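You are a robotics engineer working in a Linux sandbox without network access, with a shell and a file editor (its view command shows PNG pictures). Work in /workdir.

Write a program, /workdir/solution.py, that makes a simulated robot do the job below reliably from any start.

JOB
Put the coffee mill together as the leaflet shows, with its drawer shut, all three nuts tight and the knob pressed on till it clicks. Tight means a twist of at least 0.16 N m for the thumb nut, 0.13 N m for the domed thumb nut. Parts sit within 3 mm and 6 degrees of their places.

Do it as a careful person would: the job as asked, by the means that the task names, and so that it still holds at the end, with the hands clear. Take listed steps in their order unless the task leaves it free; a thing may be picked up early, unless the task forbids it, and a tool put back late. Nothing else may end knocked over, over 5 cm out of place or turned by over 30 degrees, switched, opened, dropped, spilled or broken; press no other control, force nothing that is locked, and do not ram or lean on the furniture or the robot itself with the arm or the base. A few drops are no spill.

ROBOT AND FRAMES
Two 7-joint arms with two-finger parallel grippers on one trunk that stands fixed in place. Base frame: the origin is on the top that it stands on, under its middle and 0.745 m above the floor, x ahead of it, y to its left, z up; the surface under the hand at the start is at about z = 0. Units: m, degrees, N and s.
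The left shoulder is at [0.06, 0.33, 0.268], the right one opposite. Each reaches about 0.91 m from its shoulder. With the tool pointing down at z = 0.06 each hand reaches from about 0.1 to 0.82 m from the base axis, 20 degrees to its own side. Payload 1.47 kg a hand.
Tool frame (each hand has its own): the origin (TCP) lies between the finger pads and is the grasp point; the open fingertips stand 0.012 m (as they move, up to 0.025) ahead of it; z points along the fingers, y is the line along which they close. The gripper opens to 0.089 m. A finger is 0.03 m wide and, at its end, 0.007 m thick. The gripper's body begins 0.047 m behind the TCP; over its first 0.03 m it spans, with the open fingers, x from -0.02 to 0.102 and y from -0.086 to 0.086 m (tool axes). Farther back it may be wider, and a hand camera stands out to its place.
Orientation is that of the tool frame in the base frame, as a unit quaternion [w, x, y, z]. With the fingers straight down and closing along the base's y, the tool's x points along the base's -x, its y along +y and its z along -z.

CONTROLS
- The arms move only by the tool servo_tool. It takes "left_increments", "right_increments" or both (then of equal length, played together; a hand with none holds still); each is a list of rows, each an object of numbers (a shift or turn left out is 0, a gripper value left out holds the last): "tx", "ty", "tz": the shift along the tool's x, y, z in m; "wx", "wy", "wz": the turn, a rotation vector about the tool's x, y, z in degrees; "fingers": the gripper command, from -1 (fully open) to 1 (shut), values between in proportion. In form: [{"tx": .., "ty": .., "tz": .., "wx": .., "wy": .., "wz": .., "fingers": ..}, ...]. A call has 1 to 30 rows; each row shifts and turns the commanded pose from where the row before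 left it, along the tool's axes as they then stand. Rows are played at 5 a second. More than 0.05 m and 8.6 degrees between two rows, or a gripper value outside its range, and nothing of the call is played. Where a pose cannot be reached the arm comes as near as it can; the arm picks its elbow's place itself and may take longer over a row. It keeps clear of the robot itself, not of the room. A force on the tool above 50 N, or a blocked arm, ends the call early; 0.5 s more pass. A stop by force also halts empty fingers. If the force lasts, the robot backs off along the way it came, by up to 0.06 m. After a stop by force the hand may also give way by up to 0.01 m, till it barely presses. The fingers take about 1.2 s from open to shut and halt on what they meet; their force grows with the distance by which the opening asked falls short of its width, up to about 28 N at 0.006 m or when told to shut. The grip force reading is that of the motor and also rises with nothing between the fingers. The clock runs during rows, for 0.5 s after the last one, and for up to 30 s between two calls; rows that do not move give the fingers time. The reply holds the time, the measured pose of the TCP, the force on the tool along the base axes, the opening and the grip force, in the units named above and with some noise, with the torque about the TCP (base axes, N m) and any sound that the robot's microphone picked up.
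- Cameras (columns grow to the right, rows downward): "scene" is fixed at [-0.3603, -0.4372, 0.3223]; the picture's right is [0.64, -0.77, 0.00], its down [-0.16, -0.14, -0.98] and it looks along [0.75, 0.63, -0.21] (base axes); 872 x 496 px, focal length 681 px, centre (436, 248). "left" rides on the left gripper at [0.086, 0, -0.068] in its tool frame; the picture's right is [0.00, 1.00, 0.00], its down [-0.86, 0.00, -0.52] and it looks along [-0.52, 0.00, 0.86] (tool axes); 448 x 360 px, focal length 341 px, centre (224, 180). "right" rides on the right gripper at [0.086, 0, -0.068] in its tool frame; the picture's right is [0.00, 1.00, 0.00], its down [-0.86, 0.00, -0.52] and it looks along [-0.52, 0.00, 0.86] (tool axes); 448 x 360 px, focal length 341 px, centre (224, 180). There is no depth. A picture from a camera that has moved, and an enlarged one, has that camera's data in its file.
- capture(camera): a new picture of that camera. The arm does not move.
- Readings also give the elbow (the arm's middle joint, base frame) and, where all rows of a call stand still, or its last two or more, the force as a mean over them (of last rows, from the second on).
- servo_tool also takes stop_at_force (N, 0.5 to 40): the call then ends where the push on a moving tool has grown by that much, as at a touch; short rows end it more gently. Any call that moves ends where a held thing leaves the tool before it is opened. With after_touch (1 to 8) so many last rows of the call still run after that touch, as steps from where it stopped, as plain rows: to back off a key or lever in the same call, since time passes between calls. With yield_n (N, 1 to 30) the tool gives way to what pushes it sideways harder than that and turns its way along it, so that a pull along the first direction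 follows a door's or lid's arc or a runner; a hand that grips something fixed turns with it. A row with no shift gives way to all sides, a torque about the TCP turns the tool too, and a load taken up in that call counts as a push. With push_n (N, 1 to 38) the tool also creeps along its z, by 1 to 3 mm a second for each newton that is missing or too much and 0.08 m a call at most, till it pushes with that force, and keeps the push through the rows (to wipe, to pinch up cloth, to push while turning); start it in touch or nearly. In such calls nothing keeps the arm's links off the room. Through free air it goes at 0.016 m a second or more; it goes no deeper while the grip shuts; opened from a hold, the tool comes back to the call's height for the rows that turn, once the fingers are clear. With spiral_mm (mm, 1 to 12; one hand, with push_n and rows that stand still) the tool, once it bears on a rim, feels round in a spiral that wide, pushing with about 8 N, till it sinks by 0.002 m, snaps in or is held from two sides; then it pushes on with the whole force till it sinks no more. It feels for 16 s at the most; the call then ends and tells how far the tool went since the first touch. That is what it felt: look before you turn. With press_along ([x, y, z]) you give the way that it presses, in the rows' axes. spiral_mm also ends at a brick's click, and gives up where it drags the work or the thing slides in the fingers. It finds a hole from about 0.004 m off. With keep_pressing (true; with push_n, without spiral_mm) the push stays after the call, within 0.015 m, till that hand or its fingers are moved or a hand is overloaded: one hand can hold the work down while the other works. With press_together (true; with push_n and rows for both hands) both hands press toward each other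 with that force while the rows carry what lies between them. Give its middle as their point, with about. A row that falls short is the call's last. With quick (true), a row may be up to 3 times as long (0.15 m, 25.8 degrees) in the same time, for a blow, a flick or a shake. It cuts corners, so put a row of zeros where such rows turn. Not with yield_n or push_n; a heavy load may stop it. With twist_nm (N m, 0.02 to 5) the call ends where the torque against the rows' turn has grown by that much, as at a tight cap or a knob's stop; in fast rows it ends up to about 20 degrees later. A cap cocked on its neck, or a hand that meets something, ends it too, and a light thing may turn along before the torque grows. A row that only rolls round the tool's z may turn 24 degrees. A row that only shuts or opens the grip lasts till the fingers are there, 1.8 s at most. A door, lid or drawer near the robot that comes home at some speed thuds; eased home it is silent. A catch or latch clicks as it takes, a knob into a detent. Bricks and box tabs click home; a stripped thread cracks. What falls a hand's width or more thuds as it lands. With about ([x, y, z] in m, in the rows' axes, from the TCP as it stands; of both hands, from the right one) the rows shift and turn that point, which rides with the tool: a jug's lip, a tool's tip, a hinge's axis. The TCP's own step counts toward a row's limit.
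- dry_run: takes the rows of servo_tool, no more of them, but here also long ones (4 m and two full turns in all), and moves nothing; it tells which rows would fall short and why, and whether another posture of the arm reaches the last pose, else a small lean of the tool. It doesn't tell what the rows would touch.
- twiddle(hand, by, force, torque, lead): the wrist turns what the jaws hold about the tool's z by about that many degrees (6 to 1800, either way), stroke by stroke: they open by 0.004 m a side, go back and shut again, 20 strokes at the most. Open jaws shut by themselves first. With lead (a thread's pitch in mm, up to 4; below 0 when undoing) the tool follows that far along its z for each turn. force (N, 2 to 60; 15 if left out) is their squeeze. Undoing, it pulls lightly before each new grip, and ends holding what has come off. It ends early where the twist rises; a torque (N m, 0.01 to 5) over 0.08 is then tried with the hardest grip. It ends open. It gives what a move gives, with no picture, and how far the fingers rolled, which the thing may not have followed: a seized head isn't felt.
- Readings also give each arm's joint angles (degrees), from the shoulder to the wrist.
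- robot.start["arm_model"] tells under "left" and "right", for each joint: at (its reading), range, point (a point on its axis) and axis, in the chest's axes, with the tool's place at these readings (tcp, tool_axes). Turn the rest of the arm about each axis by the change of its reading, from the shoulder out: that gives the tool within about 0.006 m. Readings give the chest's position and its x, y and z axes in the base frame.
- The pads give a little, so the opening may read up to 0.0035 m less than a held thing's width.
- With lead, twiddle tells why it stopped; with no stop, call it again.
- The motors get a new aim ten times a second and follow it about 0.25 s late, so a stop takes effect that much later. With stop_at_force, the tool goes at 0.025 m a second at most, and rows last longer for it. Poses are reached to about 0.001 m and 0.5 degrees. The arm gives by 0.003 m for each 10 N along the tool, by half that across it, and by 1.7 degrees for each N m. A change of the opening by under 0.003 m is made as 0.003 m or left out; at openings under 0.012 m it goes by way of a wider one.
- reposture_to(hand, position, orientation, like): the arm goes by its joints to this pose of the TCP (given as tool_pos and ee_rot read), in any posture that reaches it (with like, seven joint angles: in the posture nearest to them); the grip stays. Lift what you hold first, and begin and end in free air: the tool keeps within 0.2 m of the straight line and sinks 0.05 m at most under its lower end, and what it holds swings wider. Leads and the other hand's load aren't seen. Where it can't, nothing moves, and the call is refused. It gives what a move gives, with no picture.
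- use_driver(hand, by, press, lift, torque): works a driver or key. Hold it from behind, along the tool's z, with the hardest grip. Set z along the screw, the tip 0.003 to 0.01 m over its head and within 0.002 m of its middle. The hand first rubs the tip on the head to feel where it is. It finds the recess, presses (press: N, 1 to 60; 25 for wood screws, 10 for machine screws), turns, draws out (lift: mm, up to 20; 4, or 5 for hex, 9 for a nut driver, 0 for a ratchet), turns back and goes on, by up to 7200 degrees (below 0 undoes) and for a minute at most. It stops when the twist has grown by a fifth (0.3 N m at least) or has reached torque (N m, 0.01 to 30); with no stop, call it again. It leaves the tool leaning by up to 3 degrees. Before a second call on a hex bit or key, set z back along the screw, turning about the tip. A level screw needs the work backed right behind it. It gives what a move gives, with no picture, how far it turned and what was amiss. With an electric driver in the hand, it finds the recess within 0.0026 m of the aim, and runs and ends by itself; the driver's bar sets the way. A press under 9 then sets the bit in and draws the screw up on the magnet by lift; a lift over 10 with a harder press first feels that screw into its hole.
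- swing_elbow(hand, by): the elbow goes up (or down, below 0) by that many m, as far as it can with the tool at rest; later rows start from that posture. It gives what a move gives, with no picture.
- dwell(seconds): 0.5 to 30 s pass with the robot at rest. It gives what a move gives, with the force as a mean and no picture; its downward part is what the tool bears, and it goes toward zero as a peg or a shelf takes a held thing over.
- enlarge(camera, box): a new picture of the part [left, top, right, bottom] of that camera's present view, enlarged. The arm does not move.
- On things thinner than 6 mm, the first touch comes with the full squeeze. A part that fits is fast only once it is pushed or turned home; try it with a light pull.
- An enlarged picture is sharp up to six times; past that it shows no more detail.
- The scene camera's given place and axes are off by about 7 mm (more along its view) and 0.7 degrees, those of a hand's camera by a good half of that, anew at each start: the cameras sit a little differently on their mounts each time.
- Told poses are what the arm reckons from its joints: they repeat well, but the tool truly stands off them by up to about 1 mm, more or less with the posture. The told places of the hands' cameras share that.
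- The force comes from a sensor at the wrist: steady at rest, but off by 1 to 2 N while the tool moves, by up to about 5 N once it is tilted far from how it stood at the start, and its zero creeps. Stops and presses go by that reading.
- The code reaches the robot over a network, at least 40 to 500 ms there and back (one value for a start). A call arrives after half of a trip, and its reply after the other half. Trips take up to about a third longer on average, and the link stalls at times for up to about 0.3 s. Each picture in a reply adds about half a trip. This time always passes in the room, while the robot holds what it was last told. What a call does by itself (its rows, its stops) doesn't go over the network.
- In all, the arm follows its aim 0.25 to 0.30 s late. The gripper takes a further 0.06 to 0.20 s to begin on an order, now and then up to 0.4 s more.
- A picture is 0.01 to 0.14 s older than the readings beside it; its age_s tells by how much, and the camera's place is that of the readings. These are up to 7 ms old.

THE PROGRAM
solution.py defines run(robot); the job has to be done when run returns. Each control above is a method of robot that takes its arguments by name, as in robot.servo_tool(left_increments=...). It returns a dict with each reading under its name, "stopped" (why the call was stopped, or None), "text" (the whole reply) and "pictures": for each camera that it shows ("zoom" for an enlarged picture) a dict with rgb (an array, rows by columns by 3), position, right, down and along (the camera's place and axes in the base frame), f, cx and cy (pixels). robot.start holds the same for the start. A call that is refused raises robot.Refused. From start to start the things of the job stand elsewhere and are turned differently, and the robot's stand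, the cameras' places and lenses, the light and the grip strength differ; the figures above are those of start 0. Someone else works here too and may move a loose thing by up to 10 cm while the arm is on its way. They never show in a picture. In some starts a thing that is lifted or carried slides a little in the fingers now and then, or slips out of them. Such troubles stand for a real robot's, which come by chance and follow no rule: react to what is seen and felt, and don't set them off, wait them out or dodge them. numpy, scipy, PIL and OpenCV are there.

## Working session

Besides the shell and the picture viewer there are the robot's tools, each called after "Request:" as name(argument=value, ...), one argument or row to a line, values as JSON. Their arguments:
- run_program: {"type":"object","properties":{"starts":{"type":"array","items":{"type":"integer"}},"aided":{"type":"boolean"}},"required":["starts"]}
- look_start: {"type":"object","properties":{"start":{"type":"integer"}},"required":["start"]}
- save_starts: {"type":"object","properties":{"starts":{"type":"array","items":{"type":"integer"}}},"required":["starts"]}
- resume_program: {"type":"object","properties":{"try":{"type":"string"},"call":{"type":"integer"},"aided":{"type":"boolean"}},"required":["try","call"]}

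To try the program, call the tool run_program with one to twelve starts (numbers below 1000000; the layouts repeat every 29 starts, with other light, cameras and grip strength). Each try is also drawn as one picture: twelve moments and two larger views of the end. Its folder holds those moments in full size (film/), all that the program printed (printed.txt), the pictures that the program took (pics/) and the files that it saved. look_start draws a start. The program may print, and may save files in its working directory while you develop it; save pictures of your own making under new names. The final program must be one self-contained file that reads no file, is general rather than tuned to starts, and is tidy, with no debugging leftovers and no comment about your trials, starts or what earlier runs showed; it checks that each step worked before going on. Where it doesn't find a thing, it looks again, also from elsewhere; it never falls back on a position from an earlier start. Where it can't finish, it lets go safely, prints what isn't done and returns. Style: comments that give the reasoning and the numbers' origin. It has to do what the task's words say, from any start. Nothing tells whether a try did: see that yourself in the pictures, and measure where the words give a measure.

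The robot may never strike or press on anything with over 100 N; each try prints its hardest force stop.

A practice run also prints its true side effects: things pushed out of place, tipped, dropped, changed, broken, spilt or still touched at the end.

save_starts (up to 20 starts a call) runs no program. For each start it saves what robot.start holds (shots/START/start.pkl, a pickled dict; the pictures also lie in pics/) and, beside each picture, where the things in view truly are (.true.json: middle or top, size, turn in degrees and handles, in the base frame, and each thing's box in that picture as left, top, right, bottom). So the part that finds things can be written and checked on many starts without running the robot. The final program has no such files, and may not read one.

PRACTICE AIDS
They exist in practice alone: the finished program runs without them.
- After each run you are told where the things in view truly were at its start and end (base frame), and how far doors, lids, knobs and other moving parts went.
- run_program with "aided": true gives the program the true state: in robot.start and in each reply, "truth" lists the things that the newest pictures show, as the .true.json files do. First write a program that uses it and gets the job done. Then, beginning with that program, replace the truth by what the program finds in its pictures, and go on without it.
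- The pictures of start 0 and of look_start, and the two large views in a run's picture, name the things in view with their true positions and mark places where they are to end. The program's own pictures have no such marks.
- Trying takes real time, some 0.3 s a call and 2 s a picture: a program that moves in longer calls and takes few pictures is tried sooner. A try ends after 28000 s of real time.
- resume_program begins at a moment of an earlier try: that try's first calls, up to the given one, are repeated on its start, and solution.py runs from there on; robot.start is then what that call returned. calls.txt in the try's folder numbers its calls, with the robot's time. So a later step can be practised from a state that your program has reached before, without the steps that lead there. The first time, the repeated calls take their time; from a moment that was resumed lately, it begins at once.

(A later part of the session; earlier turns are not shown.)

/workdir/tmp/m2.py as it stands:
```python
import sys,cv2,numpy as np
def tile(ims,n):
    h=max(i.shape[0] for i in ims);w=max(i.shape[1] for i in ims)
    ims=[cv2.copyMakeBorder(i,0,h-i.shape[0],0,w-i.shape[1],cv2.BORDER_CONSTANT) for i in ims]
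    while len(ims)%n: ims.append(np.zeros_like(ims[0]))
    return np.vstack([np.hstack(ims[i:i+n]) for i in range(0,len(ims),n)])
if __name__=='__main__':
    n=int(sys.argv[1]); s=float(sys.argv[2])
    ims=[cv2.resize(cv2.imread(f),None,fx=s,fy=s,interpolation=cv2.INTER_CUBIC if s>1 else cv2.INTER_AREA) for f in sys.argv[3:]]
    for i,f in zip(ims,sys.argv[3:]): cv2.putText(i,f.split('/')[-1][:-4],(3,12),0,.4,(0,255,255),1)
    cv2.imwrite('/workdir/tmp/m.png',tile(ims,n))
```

```bash
cd /workdir; sed -n 1,31p runs/033_start58/printed.txt | cut -c1-420; sed -n 259,287p runs/033_start58/printed.txt | cut -c1-150; sed -n 157,166p runs/033_start89/printed.txt | cut -c1-200; ls runs/033_start58/pics 2>&1 | head -3; ls runs/009*/ | head; ls shots/0 shots/0/pics
```

```text
#45 refused [[ -23.4  -37.9   -0.8  133.3   -0.4   84.6 -133.9]
 [  78.6    1.1    0.   116.6    0.1   62.3  -71.5]] 
#49 refused [[ -19.3  -38.    -3.6  133.4   -2.1   84.6 -131.9]
 [  78.6    0.7    0.   115.8    0.1   63.4  -71.5]] 
#53 refused [[  -4.1  -39.5  -14.   133.2   -8.8   85.5 -124.3]
 [  78.6   -0.5    0.   111.4    0.1   69.1  -71.5]] 
#73 mount right [-1.9  1.3  0.9] [-0.2 -0.4 -0.1] [374.9 184.9   0. ] 0.72 
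#82 mount left [-2.7  1.   4.1] [-0.1 -0.2  0.1] [374.  185.3   0. ] 0.72 
#88 candidate drawer [188. 476.] (0, 0) 0.63 
#95 candidate hopper [412. 488.] (0, 0) 0.85 
#103 candidate bridge bar [332. -28.] (0, 0) 0.85 
#110 candidate crank [ 260. -152.] (0, 0) 0.71 
#117 candidate half lid [432.  32.] (0, 0) 0.75 
#124 candidate half lid [184.  12.] (0, 0) 0.84 
#130 candidate burr ring [240. 396.] (0, 0) 0.8 
#137 candidate knob [ 204. -168.] (0, 180) 0.51 
#144 candidate notched wheel [280.  64.] (0, 180) 0.87 
#151 candidate domed nut [148. -48.] (0, 180) 0.83 
#156 candidate thumb nut [268.  -4.] (0, 180) 0.89 
#163 candidate thumb nut [200.  76.] (0, 180) 0.93 
#171 candidate spindle [420. 332.] (0, 180) 0.73 
#179 candidate knob [ 204. -168.] (0, 180) 0.44 
#184 candidate knob [ 232. -104.] (0, 180) 0.0 
#193 candidate knob [248. 396.] (0, 180) 0.17 
#200 candidate knob [252.  88.] (0, 180) 0.15 
#211 candidate knob [520. 612.] (0, 180) 0.02 
#219 candidate knob [ 204. -168.] (0, 180) 0.46 
#224 candidate knob [ 232. -104.] (0, 180) 0.0 
#233 candidate knob [248. 396.] (0, 180) 0.15 
drawer ([230.0, 475.0, 29.0], 0); spindle ([437.0, 305.0, 15.0], 104); burr ring ([241.0, 396.0, 23.0], 0); hopper ([414.0, 485.0, 30.0], 0); bridge bar ([330.0, -30.0, 22.0], 2); thumb nut ([273.0, -6.0, 17.0], 0); thumb nut ([200.0, 77.0, 17.0], 0); half lid ([430.0, 31.0, 23.0], 0); half lid ([180.0, 14.0, 24.0], 0); notched wheel ([280.0, 65.0, 16.0], 0); crank ([260.0, -150.0, 17.0], 7); domed nut ([146.0, -48.0
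=== saved found at call 234  t=371.2 cpu=57
=== saved s11 at call 1269  t=2304.7 cpu=140
real 4143 MB 435
#1281 case 0.76 [-1.3  0.6 -0.1] -0.13 [v134]
#1286 on mill knob [367.3 184.2  72.2] 0.0 [v135]
#1290 on mill knob [333.  149.   77.9] 0.0 [v136]
#1294 on mill knob [333.  185.   77.9] 0.0 [v137]
#1299 on mill knob [325.1 241.   77.4] 0.0 [v138]
#1308 candidate knob [616. -48.] (0, 180) 0.0 
#1315 candidate knob [468. 160.] (0, 180) 0.05 
#1319 candidate knob [428.  92.] (0, 180) 0.01 
#1328 candidate knob [616. -48.] (0, 180) 0.0 
#1334 candidate knob [228. 456.] (0, 180) 0.0 
#1341 candidate knob [448.   0.] (0, 180) 0.01 
#1348 candidate knob [468. 160.] (0, 180) 0.02 
#1353 candidate knob [428.  92.] (0, 180) 0.02 
#1361 candidate knob [616. -48.] (0, 180) 0.0 
#1402 candidate knob [ 204. -168.] (0, 180) 0.5 
#1411 candidate knob [628. 656.] (0, 180) 0.01 
#1419 candidate knob [ 204. -168.] (0, 180) 0.45 
#1429 candidate knob [468. 164.] (0, 180) 0.12 
#1436 candidate knob [268. 144.] (0, 180) 0.0 
#1443 candidate knob [ 240. -108.] (0, 180) 0.0 
#1452 candidate knob [628. 656.] (0, 180) 0.01 
#1460 candidate knob [ 204. -168.] (0, 180) 0.5 
#1470 candidate knob [468. 164.] (0, 180) 0.13 
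#1522 candidate knob [ 204. -168.] (0, 180) 0.47 
#1527 candidate knob [ 204. -168.] (0, 180) 0.56 
#1527 setting down [244.9 -63.5  23.6] 90.0 7.61 
#1527 plan knob right 0.9 tilt 15 grip [-20.7   0.   22.2] 14 
=== saved s6 at call 796  t=1309.5 cpu=146
real 2479 MB 404
#796 to seat half lid 1.1 tilt 0 
#796 plan half lid right 1.1 tilt 23 grip [32.7 -0.  38.9] 14 
#807 before pick 0.08 [-1.5 -0.7 -1.4] 30.5 [v77]
Trying again, as the half lid isn't where it was.
#822 candidate half lid [580. -76.] (0, 0) 0.75 
#822 to seat half lid 0.7 tilt 0 
#822 plan half lid right 0.7 tilt 0 grip [32.7 -0.  38.9] 14 
#830 before pick 0.79 [-0.1 -0.   0.4] 0.0 [v78]
ls: cannot access 'runs/033_start58/pics': No such file or directory
runs/009_start0/:
calls.txt
film.png
log.pkl
printed.txt
solution.py

runs/009_start2/:
calls.txt
film.png
shots/0:
pics
start.pkl

shots/0/pics:
000_left.json
000_left.png
000_left.true.json
000_right.json
000_right.png
000_right.true.json
000_scene.json
000_scene.png
000_scene.true.json
```

```bash
cd /workdir; cat src/c_vision.py
```

```text
# ---------------------------------------------------------------------------------------------
# Pictures, and fitting a shape's edges to them.
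# ---------------------------------------------------------------------------------------------
# Log colour (brightness, red less green, green less blue) as measured against the table's wood,
# which takes out the light and the camera's cast: the mean, then the spread.  Glare draws every
# colour toward grey, hence the paler entries; shade deepens the case's brown.
COLOURS = (("wood", (-0.2, 0.0, 0.0), (0.5, 0.04, 0.06)),
           ("grey", (-0.2, -0.19, -0.27), (0.8, 0.06, 0.08)), ("grey", (-0.4, -0.08, -0.15), (0.4, 0.04, 0.05)),
           ("brown", (-0.55, 0.19, 0.0), (0.45, 0.06, 0.1)), ("brown", (-0.15, 0.05, -0.15), (0.3, 0.06, 0.05)),
           ("brown", (-1.45, 0.33, 0.3), (0.3, 0.08, 0.1)),
           ("brass", (-0.3, 0.04, 0.48), (0.5, 0.08, 0.16)),
           ("copper", (-0.6, 0.34, 0.22), (0.4, 0.08, 0.08)),
           ("red", (-0.5, 0.58, -0.17), (0.5, 0.18, 0.09)),
           ("ebony", (-1.2, 0.07, -0.08), (0.25, 0.08, 0.08)))
STUFFS = list(dict.fromkeys(name for name, _, _ in COLOURS))


def log_colour(rgb):
    r, g, b = cv2.split(np.log(cv2.GaussianBlur(rgb.astype(np.float32), (0, 0), 1.0) + 10))
    return np.dstack([(r + g + b) / 3, r - g, g - b])


def wood_colour(pictures):
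    """Most of what the survey shows is wood, apart from the fingers in the lowest third."""
    return np.median(np.concatenate([log_colour(p.rgb)[:220:4, ::4].reshape(-1, 3) for p in pictures]), axis=0)


def told_pose(told):
    pose = shift(np.array(told["position"]) * 1000.0)
    pose[:3, :3] = Rotation.from_matrix(np.column_stack([told["right"], told["down"], told["along"]])).as_matrix()
    return pose


class Picture:
    FAINT = 0.02  # the least step in log colour per pixel that counts as an edge, above the grain

    def __init__(self, told, tool, mount, blockers=(), wood=None):
        self.rgb, self.f, self.wood = told["rgb"], float(told["f"]), wood
        self.centre = np.array([told["cx"], told["cy"]], float) - 0.5
        self.size = np.array(self.rgb.shape[1::-1])
        self.told, self.tool, self.blockers = told_pose(told), tool, list(blockers)
        self.set_mount(mount)
        self.fields = {}

    def set_mount(self, mount):
        """`mount` is where the camera truly sits, in the frame of its told place."""
        self.pose = self.told @ mount
        self.eye = self.pose[:3, 3]

    def project(self, points):
        p = (np.asarray(points, float) - self.eye) @ self.pose[:3, :3]
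        return p[..., :2] * (self.f / np.maximum(p[..., 2:], 1.0)) + self.centre

    def scale(self, point):
        """Pixels per mm at that point."""
        return self.f / max((point - self.eye) @ self.pose[:3, 2], 1.0)

    def hidden(self, points, blockers=()):
        hidden = np.zeros(len(points), bool)
        for shape, pose in (*self.blockers, *blockers):
            back, index = inv(pose), np.flatnonzero(~hidden)
            hidden[index] = shape.hides(apply(back, points[index]), apply(back, self.eye))
        return hidden

    def shows(self, points, blockers=()):
        pixels = self.project(points)
        seen = ((pixels > 2) & (pixels < self.size - 3)).all(1)
        seen[seen] = ~self.hidden(points[seen], blockers)
        return seen

    def edge_field(self):
        """Squared colour gradient as two channels with the angle doubled, so that its sign drops out.

        Logarithms make it independent of the light; hue steps count extra because shadows have none.
        """
        if "edge" not in self.fields:
            r, g, b = cv2.split(np.log(self.rgb.astype(np.float32) + 14))
            total = 0
            for channel, blur in (((r + g + b) / 3, 0.8), (1.6 * (r - g), 1.2), (1.2 * (g - b), 1.2)):
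                smooth = cv2.GaussianBlur(channel, (0, 0), blur)
                du, dv = (cv2.Scharr(smooth, -1, *order, scale=1 / 32) for order in ((1, 0), (0, 1)))
                total = total + np.dstack([du * du - dv * dv, 2 * du * dv])
            self.fields["edge"] = total
        return self.fields["edge"]

    def stuff_at(self, points):
        """For each point, how likely its pixel shows each of the STUFFS."""
        if "stuff" not in self.fields:
            colour = log_colour(self.rgb) - self.wood
            # Each picture has its own exposure, so brightness is taken against the wood in it.
            wooden = np.abs(colour[..., 1:]).max(-1) < 0.07
            colour[..., 0] -= np.median(colour[wooden, 0]) if wooden.mean() > 0.05 else 0
            odds = np.zeros(colour.shape[:2] + (len(STUFFS),), np.float32)
            for name, mean, spread in COLOURS:
                off = (colour - np.float32(mean)) / np.float32(spread)
                odds[..., STUFFS.index(name)] += np.exp(-0.5 * (off * off).sum(-1))
            self.fields["stuff"] = np.uint8(255 * odds / (odds.sum(-1, keepdims=True) + 0.003))
        u, v = np.clip(np.rint(self.project(points)), 0, self.size - 1).astype(int).T
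        return self.fields["stuff"][v, u] / 255

    def edge_maps(self, spread):
        """For eight directions, how clear an edge lies within `spread` pixels, less the clutter round it."""
        if spread not in self.fields:
            field, maps = self.edge_field(), []
            disc = cv2.getStructuringElement(cv2.MORPH_ELLIPSE, (2 * spread - 1,) * 2)
            for t in np.arange(8) * np.pi / 4:
                along = np.maximum(field @ np.float32([np.cos(t), np.sin(t)]), 0)
                clear = along / (np.hypot(*cv2.split(field)) + self.FAINT ** 2)
                near = cv2.GaussianBlur(cv2.dilate(clear ** 2, disc), (0, 0), 0.5 * spread)
                maps.append(100 * (near - 0.7 * cv2.blur(near, (10 * spread + 1,) * 2)))
            self.fields[spread] = np.int8(maps)
        return self.fields[spread]


def sample(image, pixels):
    pixels = np.asarray(pixels, np.float32)
    flat = np.clip(pixels.reshape(-1, pixels.shape[-2], 2), -9, 9999)
    values = cv2.remap(image, flat, None, cv2.INTER_LINEAR)
    return values.reshape(pixels.shape[:-1] + image.shape[2:])


def outline(shape, pose, picture, most, blockers=()):
    """A shape's edge points that the picture shows: in space, as pixels, and the edges' normals."""
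    index = shape.edges(apply(inv(pose), picture.eye), most)
    points = apply(pose, shape.points[index])
    seen = picture.shows(points + 0.5 * shape.outward[index] @ pose[:3, :3].T, blockers)
    points, along = points[seen], shape.along[index[seen]] @ pose[:3, :3].T
    pixels = picture.project(points)
    return points, pixels, unit(picture.project(points + 0.1 * along) - pixels)[:, ::-1] * [1, -1]


def match(shape, pose, picture, reach, most=400, blockers=()):
    """Looks across each of the shape's edges for an edge in the picture, up to `reach` mm away.

    Gives the points, the direction in space in which each was sought, how far off the picture's
    edge lies (mm) and how clear it is (0 to 1).
    """
    points, pixels, normal = outline(shape, pose, picture, most, blockers)
    if len(points) < 5:
        return np.zeros((0, 3)), np.zeros((0, 3)), np.zeros(0), np.zeros(0)
    scale = picture.f / ((points - picture.eye) @ picture.pose[:3, 2])
    span = max(reach * np.median(scale), 2.5)
    steps = np.arange(-np.ceil(span) - 1, np.ceil(span) + 1.1, 0.5)
    line = pixels[:, None] + steps[:, None] * normal[:, None]
    side = normal[:, None, ::-1] * [1.5, -1.5]
    field = sum(sample(picture.edge_field(), line + k * side) for k in (-1, 0, 1)) / 3
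    u, v = normal.T[:, :, None]
    strength = np.sqrt(np.maximum(field[..., 0] * (u * u - v * v) + field[..., 1] * 2 * u * v, 0))
    before, here, after = strength[:, :-2], strength[:, 1:-1], strength[:, 2:]
    clear = here ** 2 / (here ** 2 + picture.FAINT ** 2) * ((here >= before) & (here > after))
    merit = clear * here ** 0.3 * np.exp(-(steps[1:-1] / span) ** 2)
    best = np.arange(len(points)), merit.argmax(1)
    bend = np.minimum(before[best] - 2 * here[best] + after[best], -1e-9)
    offset = steps[1:-1][best[1]] + 0.25 * np.clip((before[best] - after[best]) / bend, -2, 2)
    axes = picture.pose[:3, :3]
    slant = ((pixels - picture.centre) * normal).sum(1) / picture.f
    return points, normal @ axes[:, :2].T - np.outer(slant, axes[:, 2]), offset / scale, clear[best]


def solve(rows, offsets, weights, prior, pull, tolerance):
    """Least squares in which offsets well beyond `tolerance` lose their say."""
    step = np.zeros(rows.shape[1])
    for k in (2.0, 1.4, 1.0, 1.0):
        w = weights / (1 + ((offsets - rows @ step) / (k * tolerance)) ** 2) ** 2
        step = np.linalg.solve(rows.T @ (rows * w[:, None]) + prior, rows.T @ (w * offsets) + pull)
    return step


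def motion_rows(points, directions, about):
    """How far each point moves along its direction per mm of shift and per degree of turn."""
    return np.hstack([directions, np.radians(np.cross(points - about, directions))])


def fit(shape, pose, pictures, reaches=(3, 2, 1.2, 0.8, 0.6), slack=None, blockers=(), axes=np.eye(3)):
    """Moves the shape till its edges lie on the pictures' edges.

    `slack` says how far (mm and degrees, in `axes`) it may be expected to lie from the given pose.
    """
    first = pose
    scaled = np.kron(np.eye(2), axes) / np.array(slack or (10, 10, 10, 20, 20, 20), float)
    prior = scaled @ scaled.T
    for reach in reaches:
        middle = apply(pose, shape.middle)
        found = [match(shape, pose, p, reach, 300, blockers) for p in pictures]
        points, directions, offsets, clear = map(np.concatenate, zip(*found))
        if len(points) < 10:
            break
        back = np.r_[apply(first, shape.middle) - middle, rotvec(first @ inv(pose))]
        # Neighbouring points err alike, so each counts as a measurement good to twice the reach.
        step = solve(motion_rows(points, directions, middle), offsets, clear / (2 * reach) ** 2,
                     prior, prior @ back, 0.4 * reach)
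        pose = shift(step[:3]) @ spun(pose, middle, step[3:])
    return pose


def agreement(shape, pose, pictures, blockers=(), within=0.4):
    """The share of the shape's edges that the pictures bear out."""
    marks = []
    for picture in pictures:
        _, _, offsets, clear = match(shape, pose, picture, 1.5 * within, 300, blockers)
        limit = max(within, 1.0 / picture.scale(apply(pose, shape.middle)))
        marks.append(clear * np.exp(-0.5 * (offsets / limit) ** 2))
    marks = np.concatenate(marks)
    return float(marks.sum() / max(len(marks), 30))


def scan(shape, pose, shifts, pictures, within, blockers=(), most=60):
    """For each shift of the pose, how well the pictures have edges within so many mm of the shape's."""
    total, count = np.zeros(len(shifts)), np.zeros(len(shifts))
    for picture in pictures:
        index = shape.edges(apply(inv(pose), picture.eye), most)
        points = apply(pose, shape.points[index])
        free = ~picture.hidden(points, blockers)
        points, along = points[free], shape.along[index[free]] @ pose[:3, :3].T
        du, dv = (picture.project(points + 0.1 * along) - picture.project(points)).T
        layer = np.rint(np.arctan2(du, -dv) / (np.pi / 8)).astype(np.int32) % 8
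        axes, (width, height) = picture.pose[:3, :3], picture.size
        x, y, z = np.float32((points - picture.eye) @ axes).T[:, None] + np.float32(shifts @ axes).T[:, :, None]
        scale = np.float32(picture.f) / np.maximum(z, 1)
        u, v = (np.int32(w * scale + np.float32(c + 0.5)) for w, c in zip((x, y), picture.centre))
        inside = (u > 1) & (u < width - 2) & (v > 1) & (v < height - 2)
        depth = max(norm(apply(pose, shape.middle) - picture.eye), 1.0)
        maps = picture.edge_maps(max(1, int(round(within * picture.f / depth))))
        total += (maps.take((layer * height + v) * width + u, mode="clip") * inside).sum(1)
        count += inside.sum(1)
    # The half view added below keeps a pose from winning by a few points at a picture's border.
    return total / 100 / (count + most / 2)


def rough_mount(tips):
    """Where a hand's camera sits to a millimetre or two, from pictures of its fingers (pose, picture)."""
    mount = np.eye(4)
    for step, span in ((1.5, 15), (0.7, 3)):
        shifts = lattice(step, *[(-span, span)] * 3)
        merit = 0
        for pose, picture in tips:
            picture.set_mount(mount)
            merit += scan(TIP, pose, -shifts @ picture.pose[:3, :3].T, [picture], 0.7 * step)
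        mount = mount @ shift(shifts[merit.argmax()])
    return mount


def calibrate(mount, case, of_case, tips):
    """Refines the mount: views of the case from all round pin down its axes, the fingers its place."""
    # The case stands flat on the table; the mount is off by some 4 mm and 0.4 degrees.
    prior = np.diag(1 / np.array([10, 10, 0.05, 0.05, 0.05, 5, 6, 6, 6, 0.5, 0.5, 0.5]) ** 2)
    first = case = shift(*case[:2, 3]) @ turn(Z, heading(case[:, 0]))
    for reach in (6, 4, 3, 2, 1.5, 1.2, 1, 0.8):
        rows, offsets, weights = [], [], []
        middle = apply(case, CASE.middle)
        for shape, pose, picture in [(CASE, case, p) for p in of_case] + [(TIP, *tip) for tip in tips]:
            picture.set_mount(mount)
            axes = picture.pose[:3, :3]
            points, directions, offset, clear = match(shape, pose, picture, min(reach, 6 if shape is CASE else 1), 500)
            rows.append(np.hstack([motion_rows(points, directions, middle) * (shape is CASE),
                                   -motion_rows((points - picture.eye) @ axes, directions @ axes, 0)]))
            offsets.append(offset)
            weights.append(clear / (2 * reach) ** 2)
        back = np.r_[apply(first, CASE.middle) - middle, rotvec(first @ inv(case)), -mount[:3, 3], -rotvec(mount)]
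        step = solve(*map(np.concatenate, (rows, offsets, weights)), prior, prior @ back, 0.4 * reach)
        case = shift(step[:3]) @ spun(case, middle, step[3:6])
        mount = mount @ shift(step[6:9]) @ turn(step[9:])
    for picture in of_case:
        picture.set_mount(mount)
    return case, mount


def colour_match(shape, pose, pictures, blockers=()):
    """The share of the shape's faces that the pictures show in the right colour.  Wood proves nothing."""
    index = np.flatnonzero(shape.stuff != "wood")[:400]
    normals = shape.facing[index] @ pose[:3, :3].T
    points = apply(pose, shape.skin[index]) + shape.cell * normals
    stuff = np.array([STUFFS.index(name) for name in shape.stuff[index]])
    right = total = 0.0
    for picture in pictures:
        weight = np.maximum((unit(picture.eye - points) * normals).sum(1), 0)
        weight *= picture.shows(points, [(shape, pose), *blockers])
        right += weight @ picture.stuff_at(points)[np.arange(len(points)), stuff]
        total += weight.sum()
    return right / max(total, 1.0)
```

```bash
cd /workdir; python3 tmp/m2.py 1 1 runs/033_start58/v139.jpg runs/033_start89/v139.jpg runs/033_start55/v127.jpg; cat src/b_parts.py | sed -n 1,121p; ls runs/*/pics -d 2>/dev/null | head -40
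```

```text
# ---------------------------------------------------------------------------------------------
# The kit, measured on enlarged pictures.  Each part has its origin under it, on the axis of the
# mill, and stands as it will in the mill, whose x points from the drawer to the back.
# ---------------------------------------------------------------------------------------------
POST_Y, POST_TOP = 55.0, 142.0
CASE_HALF, CASE_TOP, PLINTH_TOP = 64.0, 80.0, 12.0
CRANK_ARM = 80.0
BOARD_TOP = 10.0


def segment(radius, chord):
    t = np.linspace(-1, 1, 28) * np.arccos(chord / radius)
    return radius * np.c_[np.cos(t), np.sin(t)]


def rounded(half, low, high, radius):
    t = np.radians([0, 30, 60, 90, 90, 120, 150, 180, 180, 210, 240, 270, 270, 300, 330, 360])
    middles = [(half - radius, high - radius), (radius - half, high - radius),
               (radius - half, low + radius), (half - radius, low + radius)]
    return np.repeat(middles, 4, 0) + radius * np.c_[np.cos(t), np.sin(t)]


def pin(radius, low, high, **more):
    return lathe((0, low), (radius, low), (radius, high - 1), (radius - 1, high), (0, high), **more)


# The plinth's edges are rounded by 3 mm; the box that has the same outline from above is a little smaller.
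CASE = Shape(
    box(-89.6, 73.6, -73.6, 73.6, 1.4, 10.6, stuff="grey"),
    box(-63.7, 63.7, -63.7, 63.7, PLINTH_TOP, 79.7, stuff="brown"), box(-63.8, 32, -30.3, 30.3, 11.9, 47.7, hole=True),
    lathe((0, 79.8), (25, 79.8), (23.4, 78.3), (23.4, 66.3), (5.6, 66.3), (4, 65), (4, 58), (0, 58), hole=True),
    *(pin(2.9, 79.7, POST_TOP, at=shift(y=y), stuff="grey") for y in (-POST_Y, POST_Y)), cell=1.5)
DRAWER = Shape(
    box(0, 93.3, -28, 28, 0, 34.2, stuff="wood"), box(0, 89.1, -24, 24, 4.4, 34.25, hole=True),
    box(0, 93.35, -24, 24, 31.1, 34.25, hole=True), box(-6.3, 0, -33.8, 33.8, 0.4, 38.5, stuff="brown"),
    lathe((0, 0), (4, 0), (4, 8.8), (7, 8.8), (8, 9.8), (8, 16), (6.5, 17.5), (0, 17.5),
          at=shift(-6.3, 0, 21.4) @ turn(Y, -90), stuff="brass"), cell=1.0)
SQUARE = Shape(box(-3.3, 3.3, -3.3, 3.3, 89.8, 101.3, stuff="grey"), pin(2.5, 101.3, 112, stuff="grey"), cell=0.25)
SPINDLE = Shape(
    lathe((0, 0), (3, 0), (4, 1), (4, 13.7), (15.5, 13.7), (15.5, 17.5), (7.7, 37.5), (4.9, 37.5), (4.9, 89.8),
          (0, 89.8), stuff="grey"), *SQUARE.pieces, period=0)
RING = Shape(lathe((19.4, 0), (22, 0), (23, 1), (23, 27), (22, 28), (19.4, 28), stuff="grey"), period=0)
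HOPPER = Shape(lathe((23.6, 0), (27, 0), (27, 14), (46, 30.7), (46, 42), (43.5, 42), (43.5, 32.6), (23.6, 14.7),
                     stuff="copper"), cell=0.8, period=0)
BRIDGE = Shape(box(-11, 11, -67, 67, 0, 7.8, stuff="grey"), rod(5.6, -0.05, 7.85, hole=True),
               *(rod(3.7, -0.05, 7.85, hole=True, at=shift(y=y)) for y in (-POST_Y, POST_Y)), period=180)
NUT = Shape(lathe((4.1, 0), (6.8, 0), (6.8, 4), (11.4, 4), (11.4, 14), (4.1, 14), (3.2, 13.1), (3.2, 0.9),
                  stuff="brass"), cell=0.4, period=0)
LID = Shape(
    Piece(segment(46.7, 11.9), (7.2, 10.5), stuff="brown"), Piece(segment(41.6, 12.6), (0, 7.2), stuff="wood"),
    lathe((0, 10.5), (4.9, 10.5), (4.9, 14.8), (5.9, 14.8), (6.9, 15.8), (6.9, 25), (6.3, 26.4), (4.9, 27), (0, 27),
          at=shift(26.7), stuff="brass"))
WHEEL = Shape(lathe((6.4, 0), (16.4, 0), (16.4, 11.8), (6.4, 11.8), (5.5, 10.9), (5.5, 0.9), stuff="grey"), cell=0.4, period=0)
CRANK = Shape(
    rod(11, 0, 11, stuff="red"), box(0, CRANK_ARM, -5.8, 5.8, 3.8, 10.9, stuff="red"),
    rod(8, 0, 11, at=shift(CRANK_ARM), stuff="red"), pin(2.9, 11, 23, at=shift(CRANK_ARM), stuff="grey"),
    box(-3.9, 3.9, -3.9, 3.9, -0.05, 11.05, hole=True))
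DOME = Shape(lathe((3.5, 0), (10.4, 0), (10.4, 12), (9, 12), (8, 16), (4.9, 19.5), (0, 20.8), (0, 12), (2.7, 12),
                   (2.7, 0.8), stuff="grey"), cell=0.4, period=0)
KNOB = Shape(lathe((4.4, 0), (7.5, 0), (7.5, 2.9), (13, 14), (13.6, 19.7), (13.3, 28), (10.8, 33), (5.3, 35.5),
                   (0, 36), (0, 13), (3.3, 13), (3.3, 1), stuff="ebony"), cell=0.4, period=0)

# What stands round about: two boards that the parts come on, one with a holder and one with two
# battens, and the leaflet, which leans back.
BOARD = Shape(box(-135, 135, -120, 120, 0, BOARD_TOP, stuff="wood"), cell=2.0)
HOLDER = Shape(lathe((4.5, 10), (19.8, 10), (19.8, 26), (4.5, 26), at=shift(75, -65), stuff="wood"))
BATTENS = Shape(*(box(10, 50, y - 4, y + 4, 10, 18, stuff="wood") for y in (-30, 30)))
LEAFLET = Shape(box(0, 3, -210, 210, 3, 300, at=turn(Y, 27.3), stuff="grey"), cell=3.0)
WALL = Vast(box(0, 90, -1500, 1500, 0, 900), cell=30.0)
LEAFLET_DEPTH = 190.0  # from its foot to the end of its strut, which stands at the wall

# ---------------------------------------------------------------------------------------------
# The hand, in the tool frame: the sizes given with the robot, and the rest from pictures that
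# one hand took of the other.  A finger has its origin at the middle of its pad's tip.
# ---------------------------------------------------------------------------------------------
FULL_OPEN = 88.8
CAMERA = shift(86.6, 0, -68.2) @ turn(Y, -31.14) @ turn(Z, 90)
EDGEWISE = turn(X, 90) @ turn(Y, 90)  # for outlines given as (y, z) and drawn out along x
FLATWISE = turn(X, 90)                # for outlines given as (x, z) and drawn out along y
PAD_END = 2.2                         # the rubber ends that far short of the nominal fingertip
BACKING = box(-8.3, 8.3, 7, 13.9, -44, -12.7)
TIP = Shape(Piece(rounded(14.9, -39.6, -PAD_END, 2.8), (-2, -0.15), at=FLATWISE),
            Piece(rounded(16.3, -41, -2.1, 1.5), (-7, -2), at=FLATWISE), BACKING, cell=0.6)
FINGER = Shape(
    Piece(rounded(16, -41, 0, 2), (-7, 0), at=FLATWISE), BACKING, box(-13, 13, 4, 17, -58, -39),
    Piece([(8, -44), (14, -38), (32, -56), (50, -60), (50, -80), (8, -80)], (-8, 8), at=EDGEWISE), cell=1.0)
PALM = Shape(
    Piece([(-20, -46), (26, -46), (37, -150), (-37, -150)], (-52, 52), at=FLATWISE),
    box(-54, -28, -22, 22, -119, -79), box(68, 106, -14, 14, -94, -60),
    Piece([(30, -130), (30, -112), (75, -80), (85, -92)], (-7, 7), at=FLATWISE),
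    rod(50, -290, -150), cell=3.0)


def tip_ahead(opening):
    """The fingers hang on links of 55 mm, so their tips come forward as they shut (12 to 25 mm)."""
    return 12.0 + np.sqrt(55.0 ** 2 - (opening / 2 - 9) ** 2) - 42.05


def fingers(tool, opening):
    return [(FINGER, tool @ turn(Z, side) @ shift(0, opening / 2, tip_ahead(opening))) for side in (0, 180)]


@functools.lru_cache(maxsize=64)
def hull(opening):
    """Points on the hand.  The palm is known less well than the fingers, so it is taken 3 mm larger."""
    finger = np.vstack([FINGER.points[::2], FINGER.skin[::3]])
    front = lattice(4, (-18, 24), (-50, 50), (-43, -43))  # so dense that the spindle can't pass between
    palm = np.vstack([front, PALM.skin + 3 * PALM.facing, PALM.points[::2] + 3 * PALM.outward[::2]])
    return np.vstack([palm, *(apply(pose, finger) for _, pose in fingers(np.eye(4), opening))])


@functools.lru_cache(maxsize=64)
def sketch(opening):
    """A few of the hand's points: its outermost ones and a sample of the rest."""
    points = hull(opening)
    return np.vstack([points[ConvexHull(points).vertices[::2]], points[::25]])


# The robot's own foot plate, mast and arm bases.
FOOT = Shape(box(-60, 100, -45, 45, 0, 100), rod(40, 0, 420), cell=4.0)
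ARM_BASE = Shape(rod(66, 0, 330), cell=4.0)
runs/006_start1/pics
```

View /workdir/tmp/m.png

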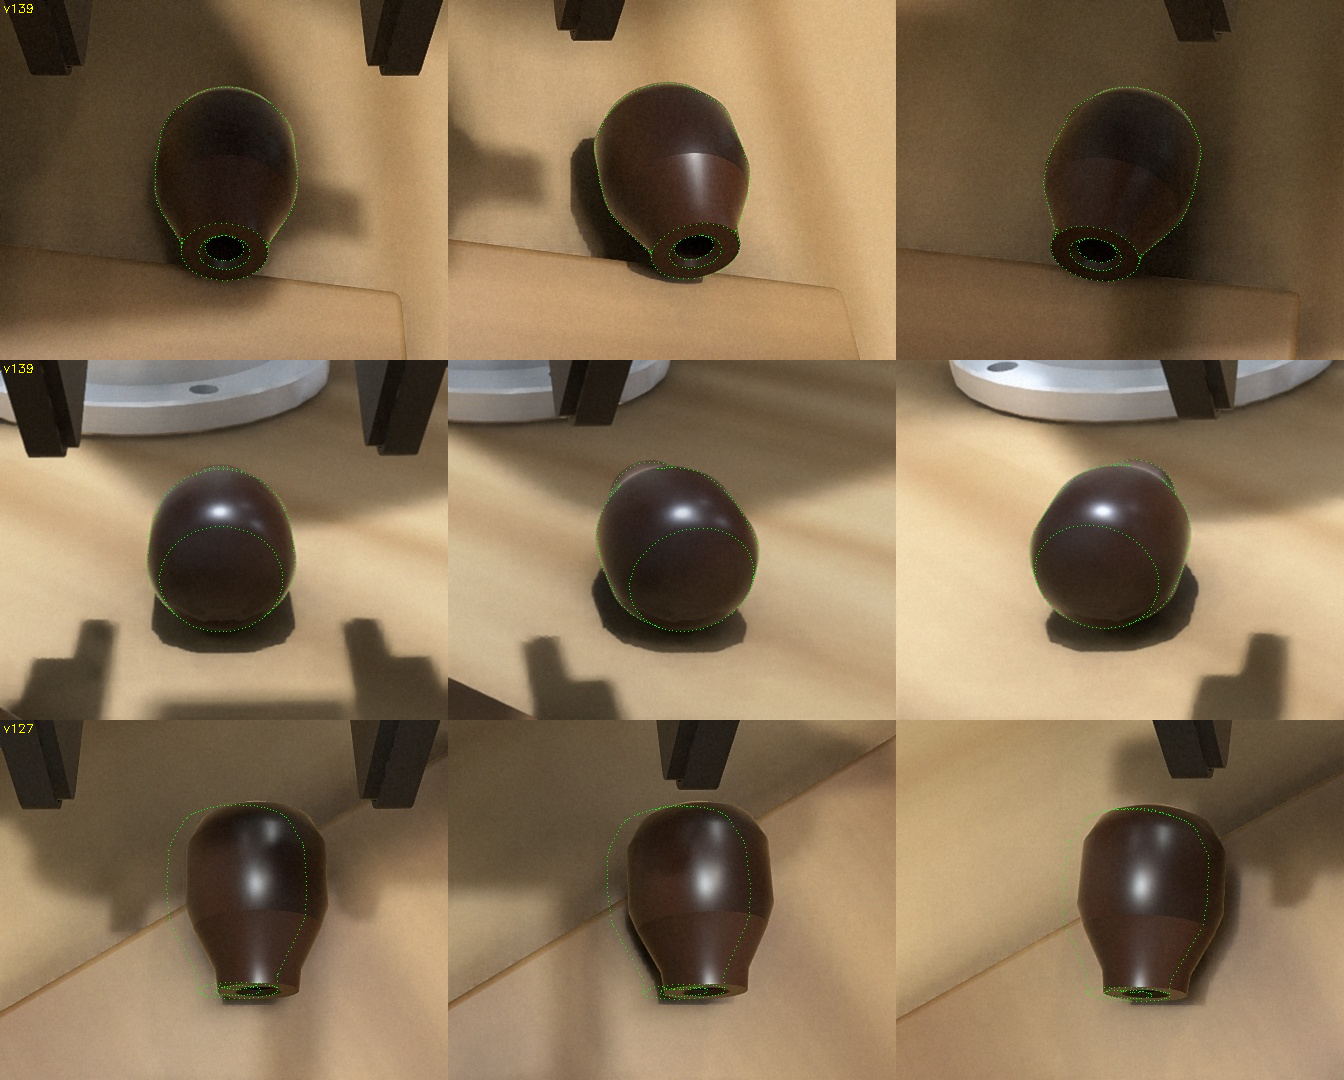

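```bash
cd /workdir; cp -r src tmp/src_ctx13a; cat tmp/ed1.py; cat dev/mockall.sh; cat dev/mock.py | head -150
```

```text
import re
def sub(f,a,b,n=1):
    s=open(f).read(); assert s.count(a)>=1,(f,a); open(f,'w').write(s.replace(a,b,n))
def between(f,a,b,new):
    s=open(f).read(); i=s.index(a); j=s.index(b,i) if b else len(s); open(f,'w').write(s[:i]+new+s[j:])
#!/bin/bash
cd /workdir
R=${@:-$(ls -d runs/02[5-9]_start*/state_found.pkl | cut -d/ -f2)}
echo $R | tr ' ' '\n' | xargs -P2 -I{} sh -c 'timeout 500 python3 dev/mock.py {} > tmp/mk/{}.txt 2>&1'
for r in $R; do cut -c1-700 tmp/mk/$r.txt; done
"""kinematic mock: runs the job on a found state without the simulator. usage: mock.py RUN [state]"""
import os; os.environ['OMP_NUM_THREADS']=os.environ['OPENBLAS_NUM_THREADS']='1'
import sys; sys.path.insert(0,'/workdir/dev')
import dv
from dv import *
class Refused(Exception): pass
class Mock:
    Refused=Refused
    def __init__(s): s.start={}; s.n=0; s.worst={}
    def attach(s,b):
        s.b=b; s.q={h.name:h.read('joint angles') for h in b.hands}; s.T={h.name:h.reckoned for h in b.hands}; s.w={h.name:h.opening for h in b.hands}; s.H={h.name:h for h in b.hands}; s.stop=0
        for h in b.hands: h.error=np.zeros(3),np.zeros(3)
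    def reply(s,stopped=None,text=''):
        r={'stopped':stopped,'text':text}; s.n+=1
        for k,T in s.T.items(): r.update({k+'_tool_pos':T[:3,3]/1000,k+'_ee_rot':np.roll(Rotation.from_matrix(T[:3,:3]).as_quat(),1),k+'_joint angles':s.q[k],k+'_gripper_width':s.w[k]/1000,k+'_wrist_force':np.zeros(3)})
        return r
    def watch(s,k,q):
        h=s.H[k]; bones=h.joints.bones(q)[:-4]; sc=s.b.scene
        g=gap(bones,[x for x in sc.solids(h.part) if x[0] not in(FOOT,ARM_BASE)],90)
        o=s.b.other(h); d=KDTree(o.joints.bones(s.q[o.name])).query(h.joints.bones(q))[0].min()
        for key,v in(('room',g),('arms',d)):
            if v<s.worst.get(key,(1e9,))[0]: s.worst[key]=(round(v),k,s.step)+((q.round().tolist(),[f.name for f in __import__('traceback').extract_stack()[-9:-3]]) if v<65 else ())
    def play(s,k,rows,dry=False):
        T,q=s.T[k],s.q[k]
        for i,r in enumerate(rows):
            N=T@shift(*[1000*r.get(a,0) for a in('tx','ty','tz')])@turn([r.get(a,0) for a in('wx','wy','wz')])
            for P in (between(T,N,30)[1:] if apart(T,N)>(1e-6,1e-6) else []):
                q2=s.H[k].joints.solve(P,q)
                if q2 is None:
                    if not dry: print('   SHORT',k,P[:3,3],q,[f.name for f in __import__('traceback').extract_stack()[-8:-4]]); s.T[k],s.q[k]=T,q
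                    return False
                q=q2
            T=N
            if not dry:
                if 'fingers' in r: s.w[k]=max(FULL_OPEN*(1-r['fingers'])/2,s.stop if r['fingers']>.9 else 0)
                if i%3==0: s.watch(k,q)
        if not dry: s.T[k],s.q[k]=T,q
        return True
    def servo_tool(s,push_n=None,**kw):
        k='left' if 'left_increments' in kw else 'right'
        return s.reply(None if s.play(k,kw[k+'_increments']) else 'short','heard: snap' if push_n else '')
    def dry_run(s,**kw):
        k='left' if 'left_increments' in kw else 'right'
        return {'text':'ok' if s.play(k,kw[k+'_increments'],True) else 'fall short'}
    def reposture_to(s,hand,position,orientation,like):
        a,c=s.q[hand],np.array(like)
        for t in np.linspace(0,1,8): s.watch(hand,a+t*(c-a))
        s.q[hand]=c; s.T[hand]=s.H[hand].joints.forward(c); return s.reply()
    def twiddle(s,hand,by,lead,torque):
        s.play(hand,[{'tz':by/360000*lead}]); return s.reply('torque asked' if torque>SNUG and s.b.nut_low(s.T[hand]) else None)
class Pic:
    def __init__(s,T): s.eye=(T@CAMERA)[:3,3]; s.blockers=[]
Hand.look=lambda h,*a:Pic(h.pose)
dv.fit=lambda shape,pose,*a,**k:pose
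dv.agreement=lambda *a,**k:.8
dv.levelled=lambda shape,pose,*a:pose
Bench.see_in_hand=lambda b,h,near,**k:(.8,near)
dv.scan=lambda shape,pose,shifts,*a,**k:-norm(shifts,axis=1)-1000*(apart(pose,R.b.scene.parts[[p.shape for p in R.b.scene.parts].index(shape)].pose)[1]>99)
if os.environ.get('DOUBT'):
    Bench.has_slid=lambda b,h:True
    _lt=Bench.look_twice
    def lt(b,hand,shots,blockers,watching=False):
        r=_lt(b,hand,shots,blockers,watching)
        if watching:
            p=b.other(hand).part; P=apply(p.pose,p.shape.skin[:60])
            vis=[round(1-np.any([s.hides(apply(inv(at),P),apply(inv(at),q.eye)) for s,at in blockers],axis=0).mean(),1) for q in r[0]]
            R.vis=getattr(R,'vis',[])+[f"{p.name.split()[-1]} {vis[0]}/{vis[1]} {angle(r[0][0].eye-p.middle,r[0][1].eye-p.middle):.0f}"]
        return r
    Bench.look_twice=lt
_pick=Bench.pick
def pick(b,part,plan):
    R.stop=plan.width
    try: _pick(b,part,plan)
    finally: R.stop=0
Bench.pick=pick
def lower(b,h,seat,i):
    for st in(*seat.way[-3 if h.part.shape is DRAWER else -2:],None): h.move(seat.pose(i,st)@inv(h.hold))
Bench.lower=lower; Job.slide_in=lower
def look_again(b,t):
    b.look_closer(t.middle,t.shape.radius+22); ti=tilt_of(t.pose); a=t.pose[:3,2]
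    t.pose=spun(t.pose,t.middle,swing(a,Z if ti<45 else -Z if ti>120 else a*[1,1,0]))
    for _ in range(5): t.pose=shift(z=-2)@t.pose; T=b.scene.rested(t.shape,t.pose); t.pose,stop=T,T is not t.pose; 
    P=apply(t.pose,t.shape.points); on=any(bd.shape is BOARD and bd.shape.exact(apply(inv(bd.pose),[[*t.middle[:2],5]]))[0]<0 for bd in b.scene.boards)
    t.pose=shift(z=on*BOARD_TOP-P[:,2].min())@t.pose
Bench.look_again=look_again
def look_for(b,t,p): t.pose=KEEP[t]
Bench.look_for=look_for
_lose=Thing.lose; KEEP={}
def lose(t): KEEP[t]=t.pose; _lose(t)
Thing.lose=lose
def square(b):
    b.look_closer(apply(b.spindle.pose,SQUARE.middle),14); b.sq=getattr(b,'sq',0)+1; return 30 if b.sq==1 else 0
Job.measure_square=square
def crank(b):
    b.look_closer(b.crank_at(0)[:3,3],92,[])
    if getattr(b,'pointing',0): b.crank.pose=b.crank_at(CRANK_HEADING+(8 if b.pointing==1 else 0)); b.pointing+=1
    if b.knob.due is not None: b.knob.pose=b.crank.pose@shift(CRANK_ARM,0,11)
    return heading(b.in_mill(b.crank)[:,0])
Job.measure_crank=crank
_pc=Job.point_crank
def pc(b): b.pointing=1; _pc(b); b.pointing=0
Job.point_crank=pc
Job.nut_low=lambda b,T:any(n.due is not None and norm((n.pose-T)[:2,3])<5 and T[2,3]<(b.scene.case.pose@n.due)[2,3]+n.sites[0].pose[2,3]-n.sites[0].band/2+tip_ahead(n.sites[0].width)+1.5 for n in(*b.nuts,b.dome))
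out=[]
def trace(*a,show=None):
    if a[0] in('plan','setting down','making room','nudge','to seat','holding'): out.append(' '.join(str(round(x,1) if isinstance(x,float) else np.round(x) if isinstance(x,np.ndarray) else x) for x in (a[:8] if a[0]=='plan' and a[1]=='drawer' else a[:6] if a[0]=='plan' else a)))
def checkpoint(b,part):
    R.step=part.name
    if part.done:
        t=time.process_time(); line=' | '.join(out); out.clear()
        if len(sys.argv)>3 or 'down' in line or 'room' in line or 'nudge' in line or 'Trying' in line or t-R.t>18 or part.name=='drawer' or any(float(x)>6 for x in re.findall(r'(?:left|right|holding) (\d+\.\d)',line)): print('  ',f'[{t-R.t:.0f}s]',line)
        R.t=t
_tr=Bench.travel
def travel(b,hand,goal):
    try: return _tr(b,hand,goal)
    except Setback:
        if os.environ.get('WHY'):
            pts,sol=hand.points(),b.round_about(hand); nm=lambda s:[k for k,v in vars(dv).items() if v is s][:1] or 'heap'
            def worst(T): return min((round(float(gap(apply(T,pts)+500*Z,[(s,shift(z=500)@p)])),1),str(nm(s))) for s,p in sol),round(apply(T,pts)[:,2].min(),1)
            print('NOWAY',hand.name,hand.part and hand.part.name,hand.pose[:3,3],round(angle(hand.pose[:3,2],-Z)),worst(hand.pose),'->',goal[:3,3],round(angle(goal[:3,2],-Z)),worst(goal),hand.read('joint angles'),[f.name for f in __import__('traceback').extract_stack()[-5:-1]])
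            for up,post in b.routes(hand,goal,lambda p:True):
                over=hand.joints.forward(post[-1])
                ac=np.vstack([np.linspace(a,c,int(norm(c-a)/4)+2) for a,c in zip(post,post[1:])])
                print('   ',round(up[2,3]),len(post),'up',min(map(worst,between(hand.pose,up,18))),'across',min(worst(hand.joints.forward(q)) for q in ac),'down',min(map(worst,between(over,goal,18))),all(hand.keeps_off(q,sol) for q in ac[1:-1]))
            os._exit(0)
        raise
Bench.travel=travel
import re,builtins
def pr(*a,**k):
    out.append(' '.join(map(str,a))); R.bad=getattr(R,'bad',0)+1
    if R.bad>3: print('   STUCK',R.step,' | '.join(out)[:900]); os._exit(0)
dv.trace,dv.checkpoint,dv.print=trace,checkpoint,pr
import functools,faulthandler; faulthandler.dump_traceback_later(int(os.environ.get('FH',280)),exit=True)
run=sys.argv[1]; R=Mock(); print=functools.partial(builtins.print,flush=True)
b=restore(R,f'/workdir/runs/{run}/state_{sys.argv[2] if len(sys.argv)>2 else "found"}.pkl',Job,int(run.split('start')[1])); R.attach(b); R.t=time.process_time(); R.step='start'
for p in b.scene.parts:
    if p.due is None:
        if p.shape is KNOB and abs(tilt_of(p.pose)-90)<25: p.pose=spun(p.pose,p.middle,swing(p.pose[:3,2],p.pose[:3,2]*[1,1,0]))
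        p.pose=b.scene.rested(p.shape,p.pose)
if os.environ.get('FUZZ'):
    from q2 import upto
    rng=np.random.default_rng(int(os.environ['FUZZ'])); runs=[d.split('/')[3] for d in sorted(glob.glob('/workdir/runs/02[5-8]_start*/state_found.pkl'))]
    for trial in range(int(os.environ.get('N',12))):
        k=int(rng.choice(eval(os.environ.get('K','[1,2,5,5,9,11,11,12,12]')))); run=rng.choice(runs); b0=upto(run,k); R=Mock(); R.start=b0.hands[0].robot.start; b=b0
        for h in b.hands: h.robot=R
        R.attach(b); R.step='start'; p=b.scene.parts[k]; sc=b.scene
        ti=rng.choice({SPINDLE:[90],KNOB:[90],RING:[0,90,180],WHEEL:[0,90],NUT:[0,90,180],DOME:[0,90,180]}.get(p.shape,[0])); home=p.middle
        while True:
            T=turn(Z,rng.uniform(0,360))@turn(Y,ti); xy=home[:2]+rng.uniform(-90,90,2); T=shift(*(xy-apply(T,p.shape.middle)[:2]),-lowest(p.shape,T))@T
            P=apply(T,p.shape.skin); ins=np.mean([max(bd.shape.exact(apply(inv(bd.pose),P*[1,1,0]+[0,0,5])).__lt__(0).mean() for bd in sc.boards if bd.shape is BOARD)])
```

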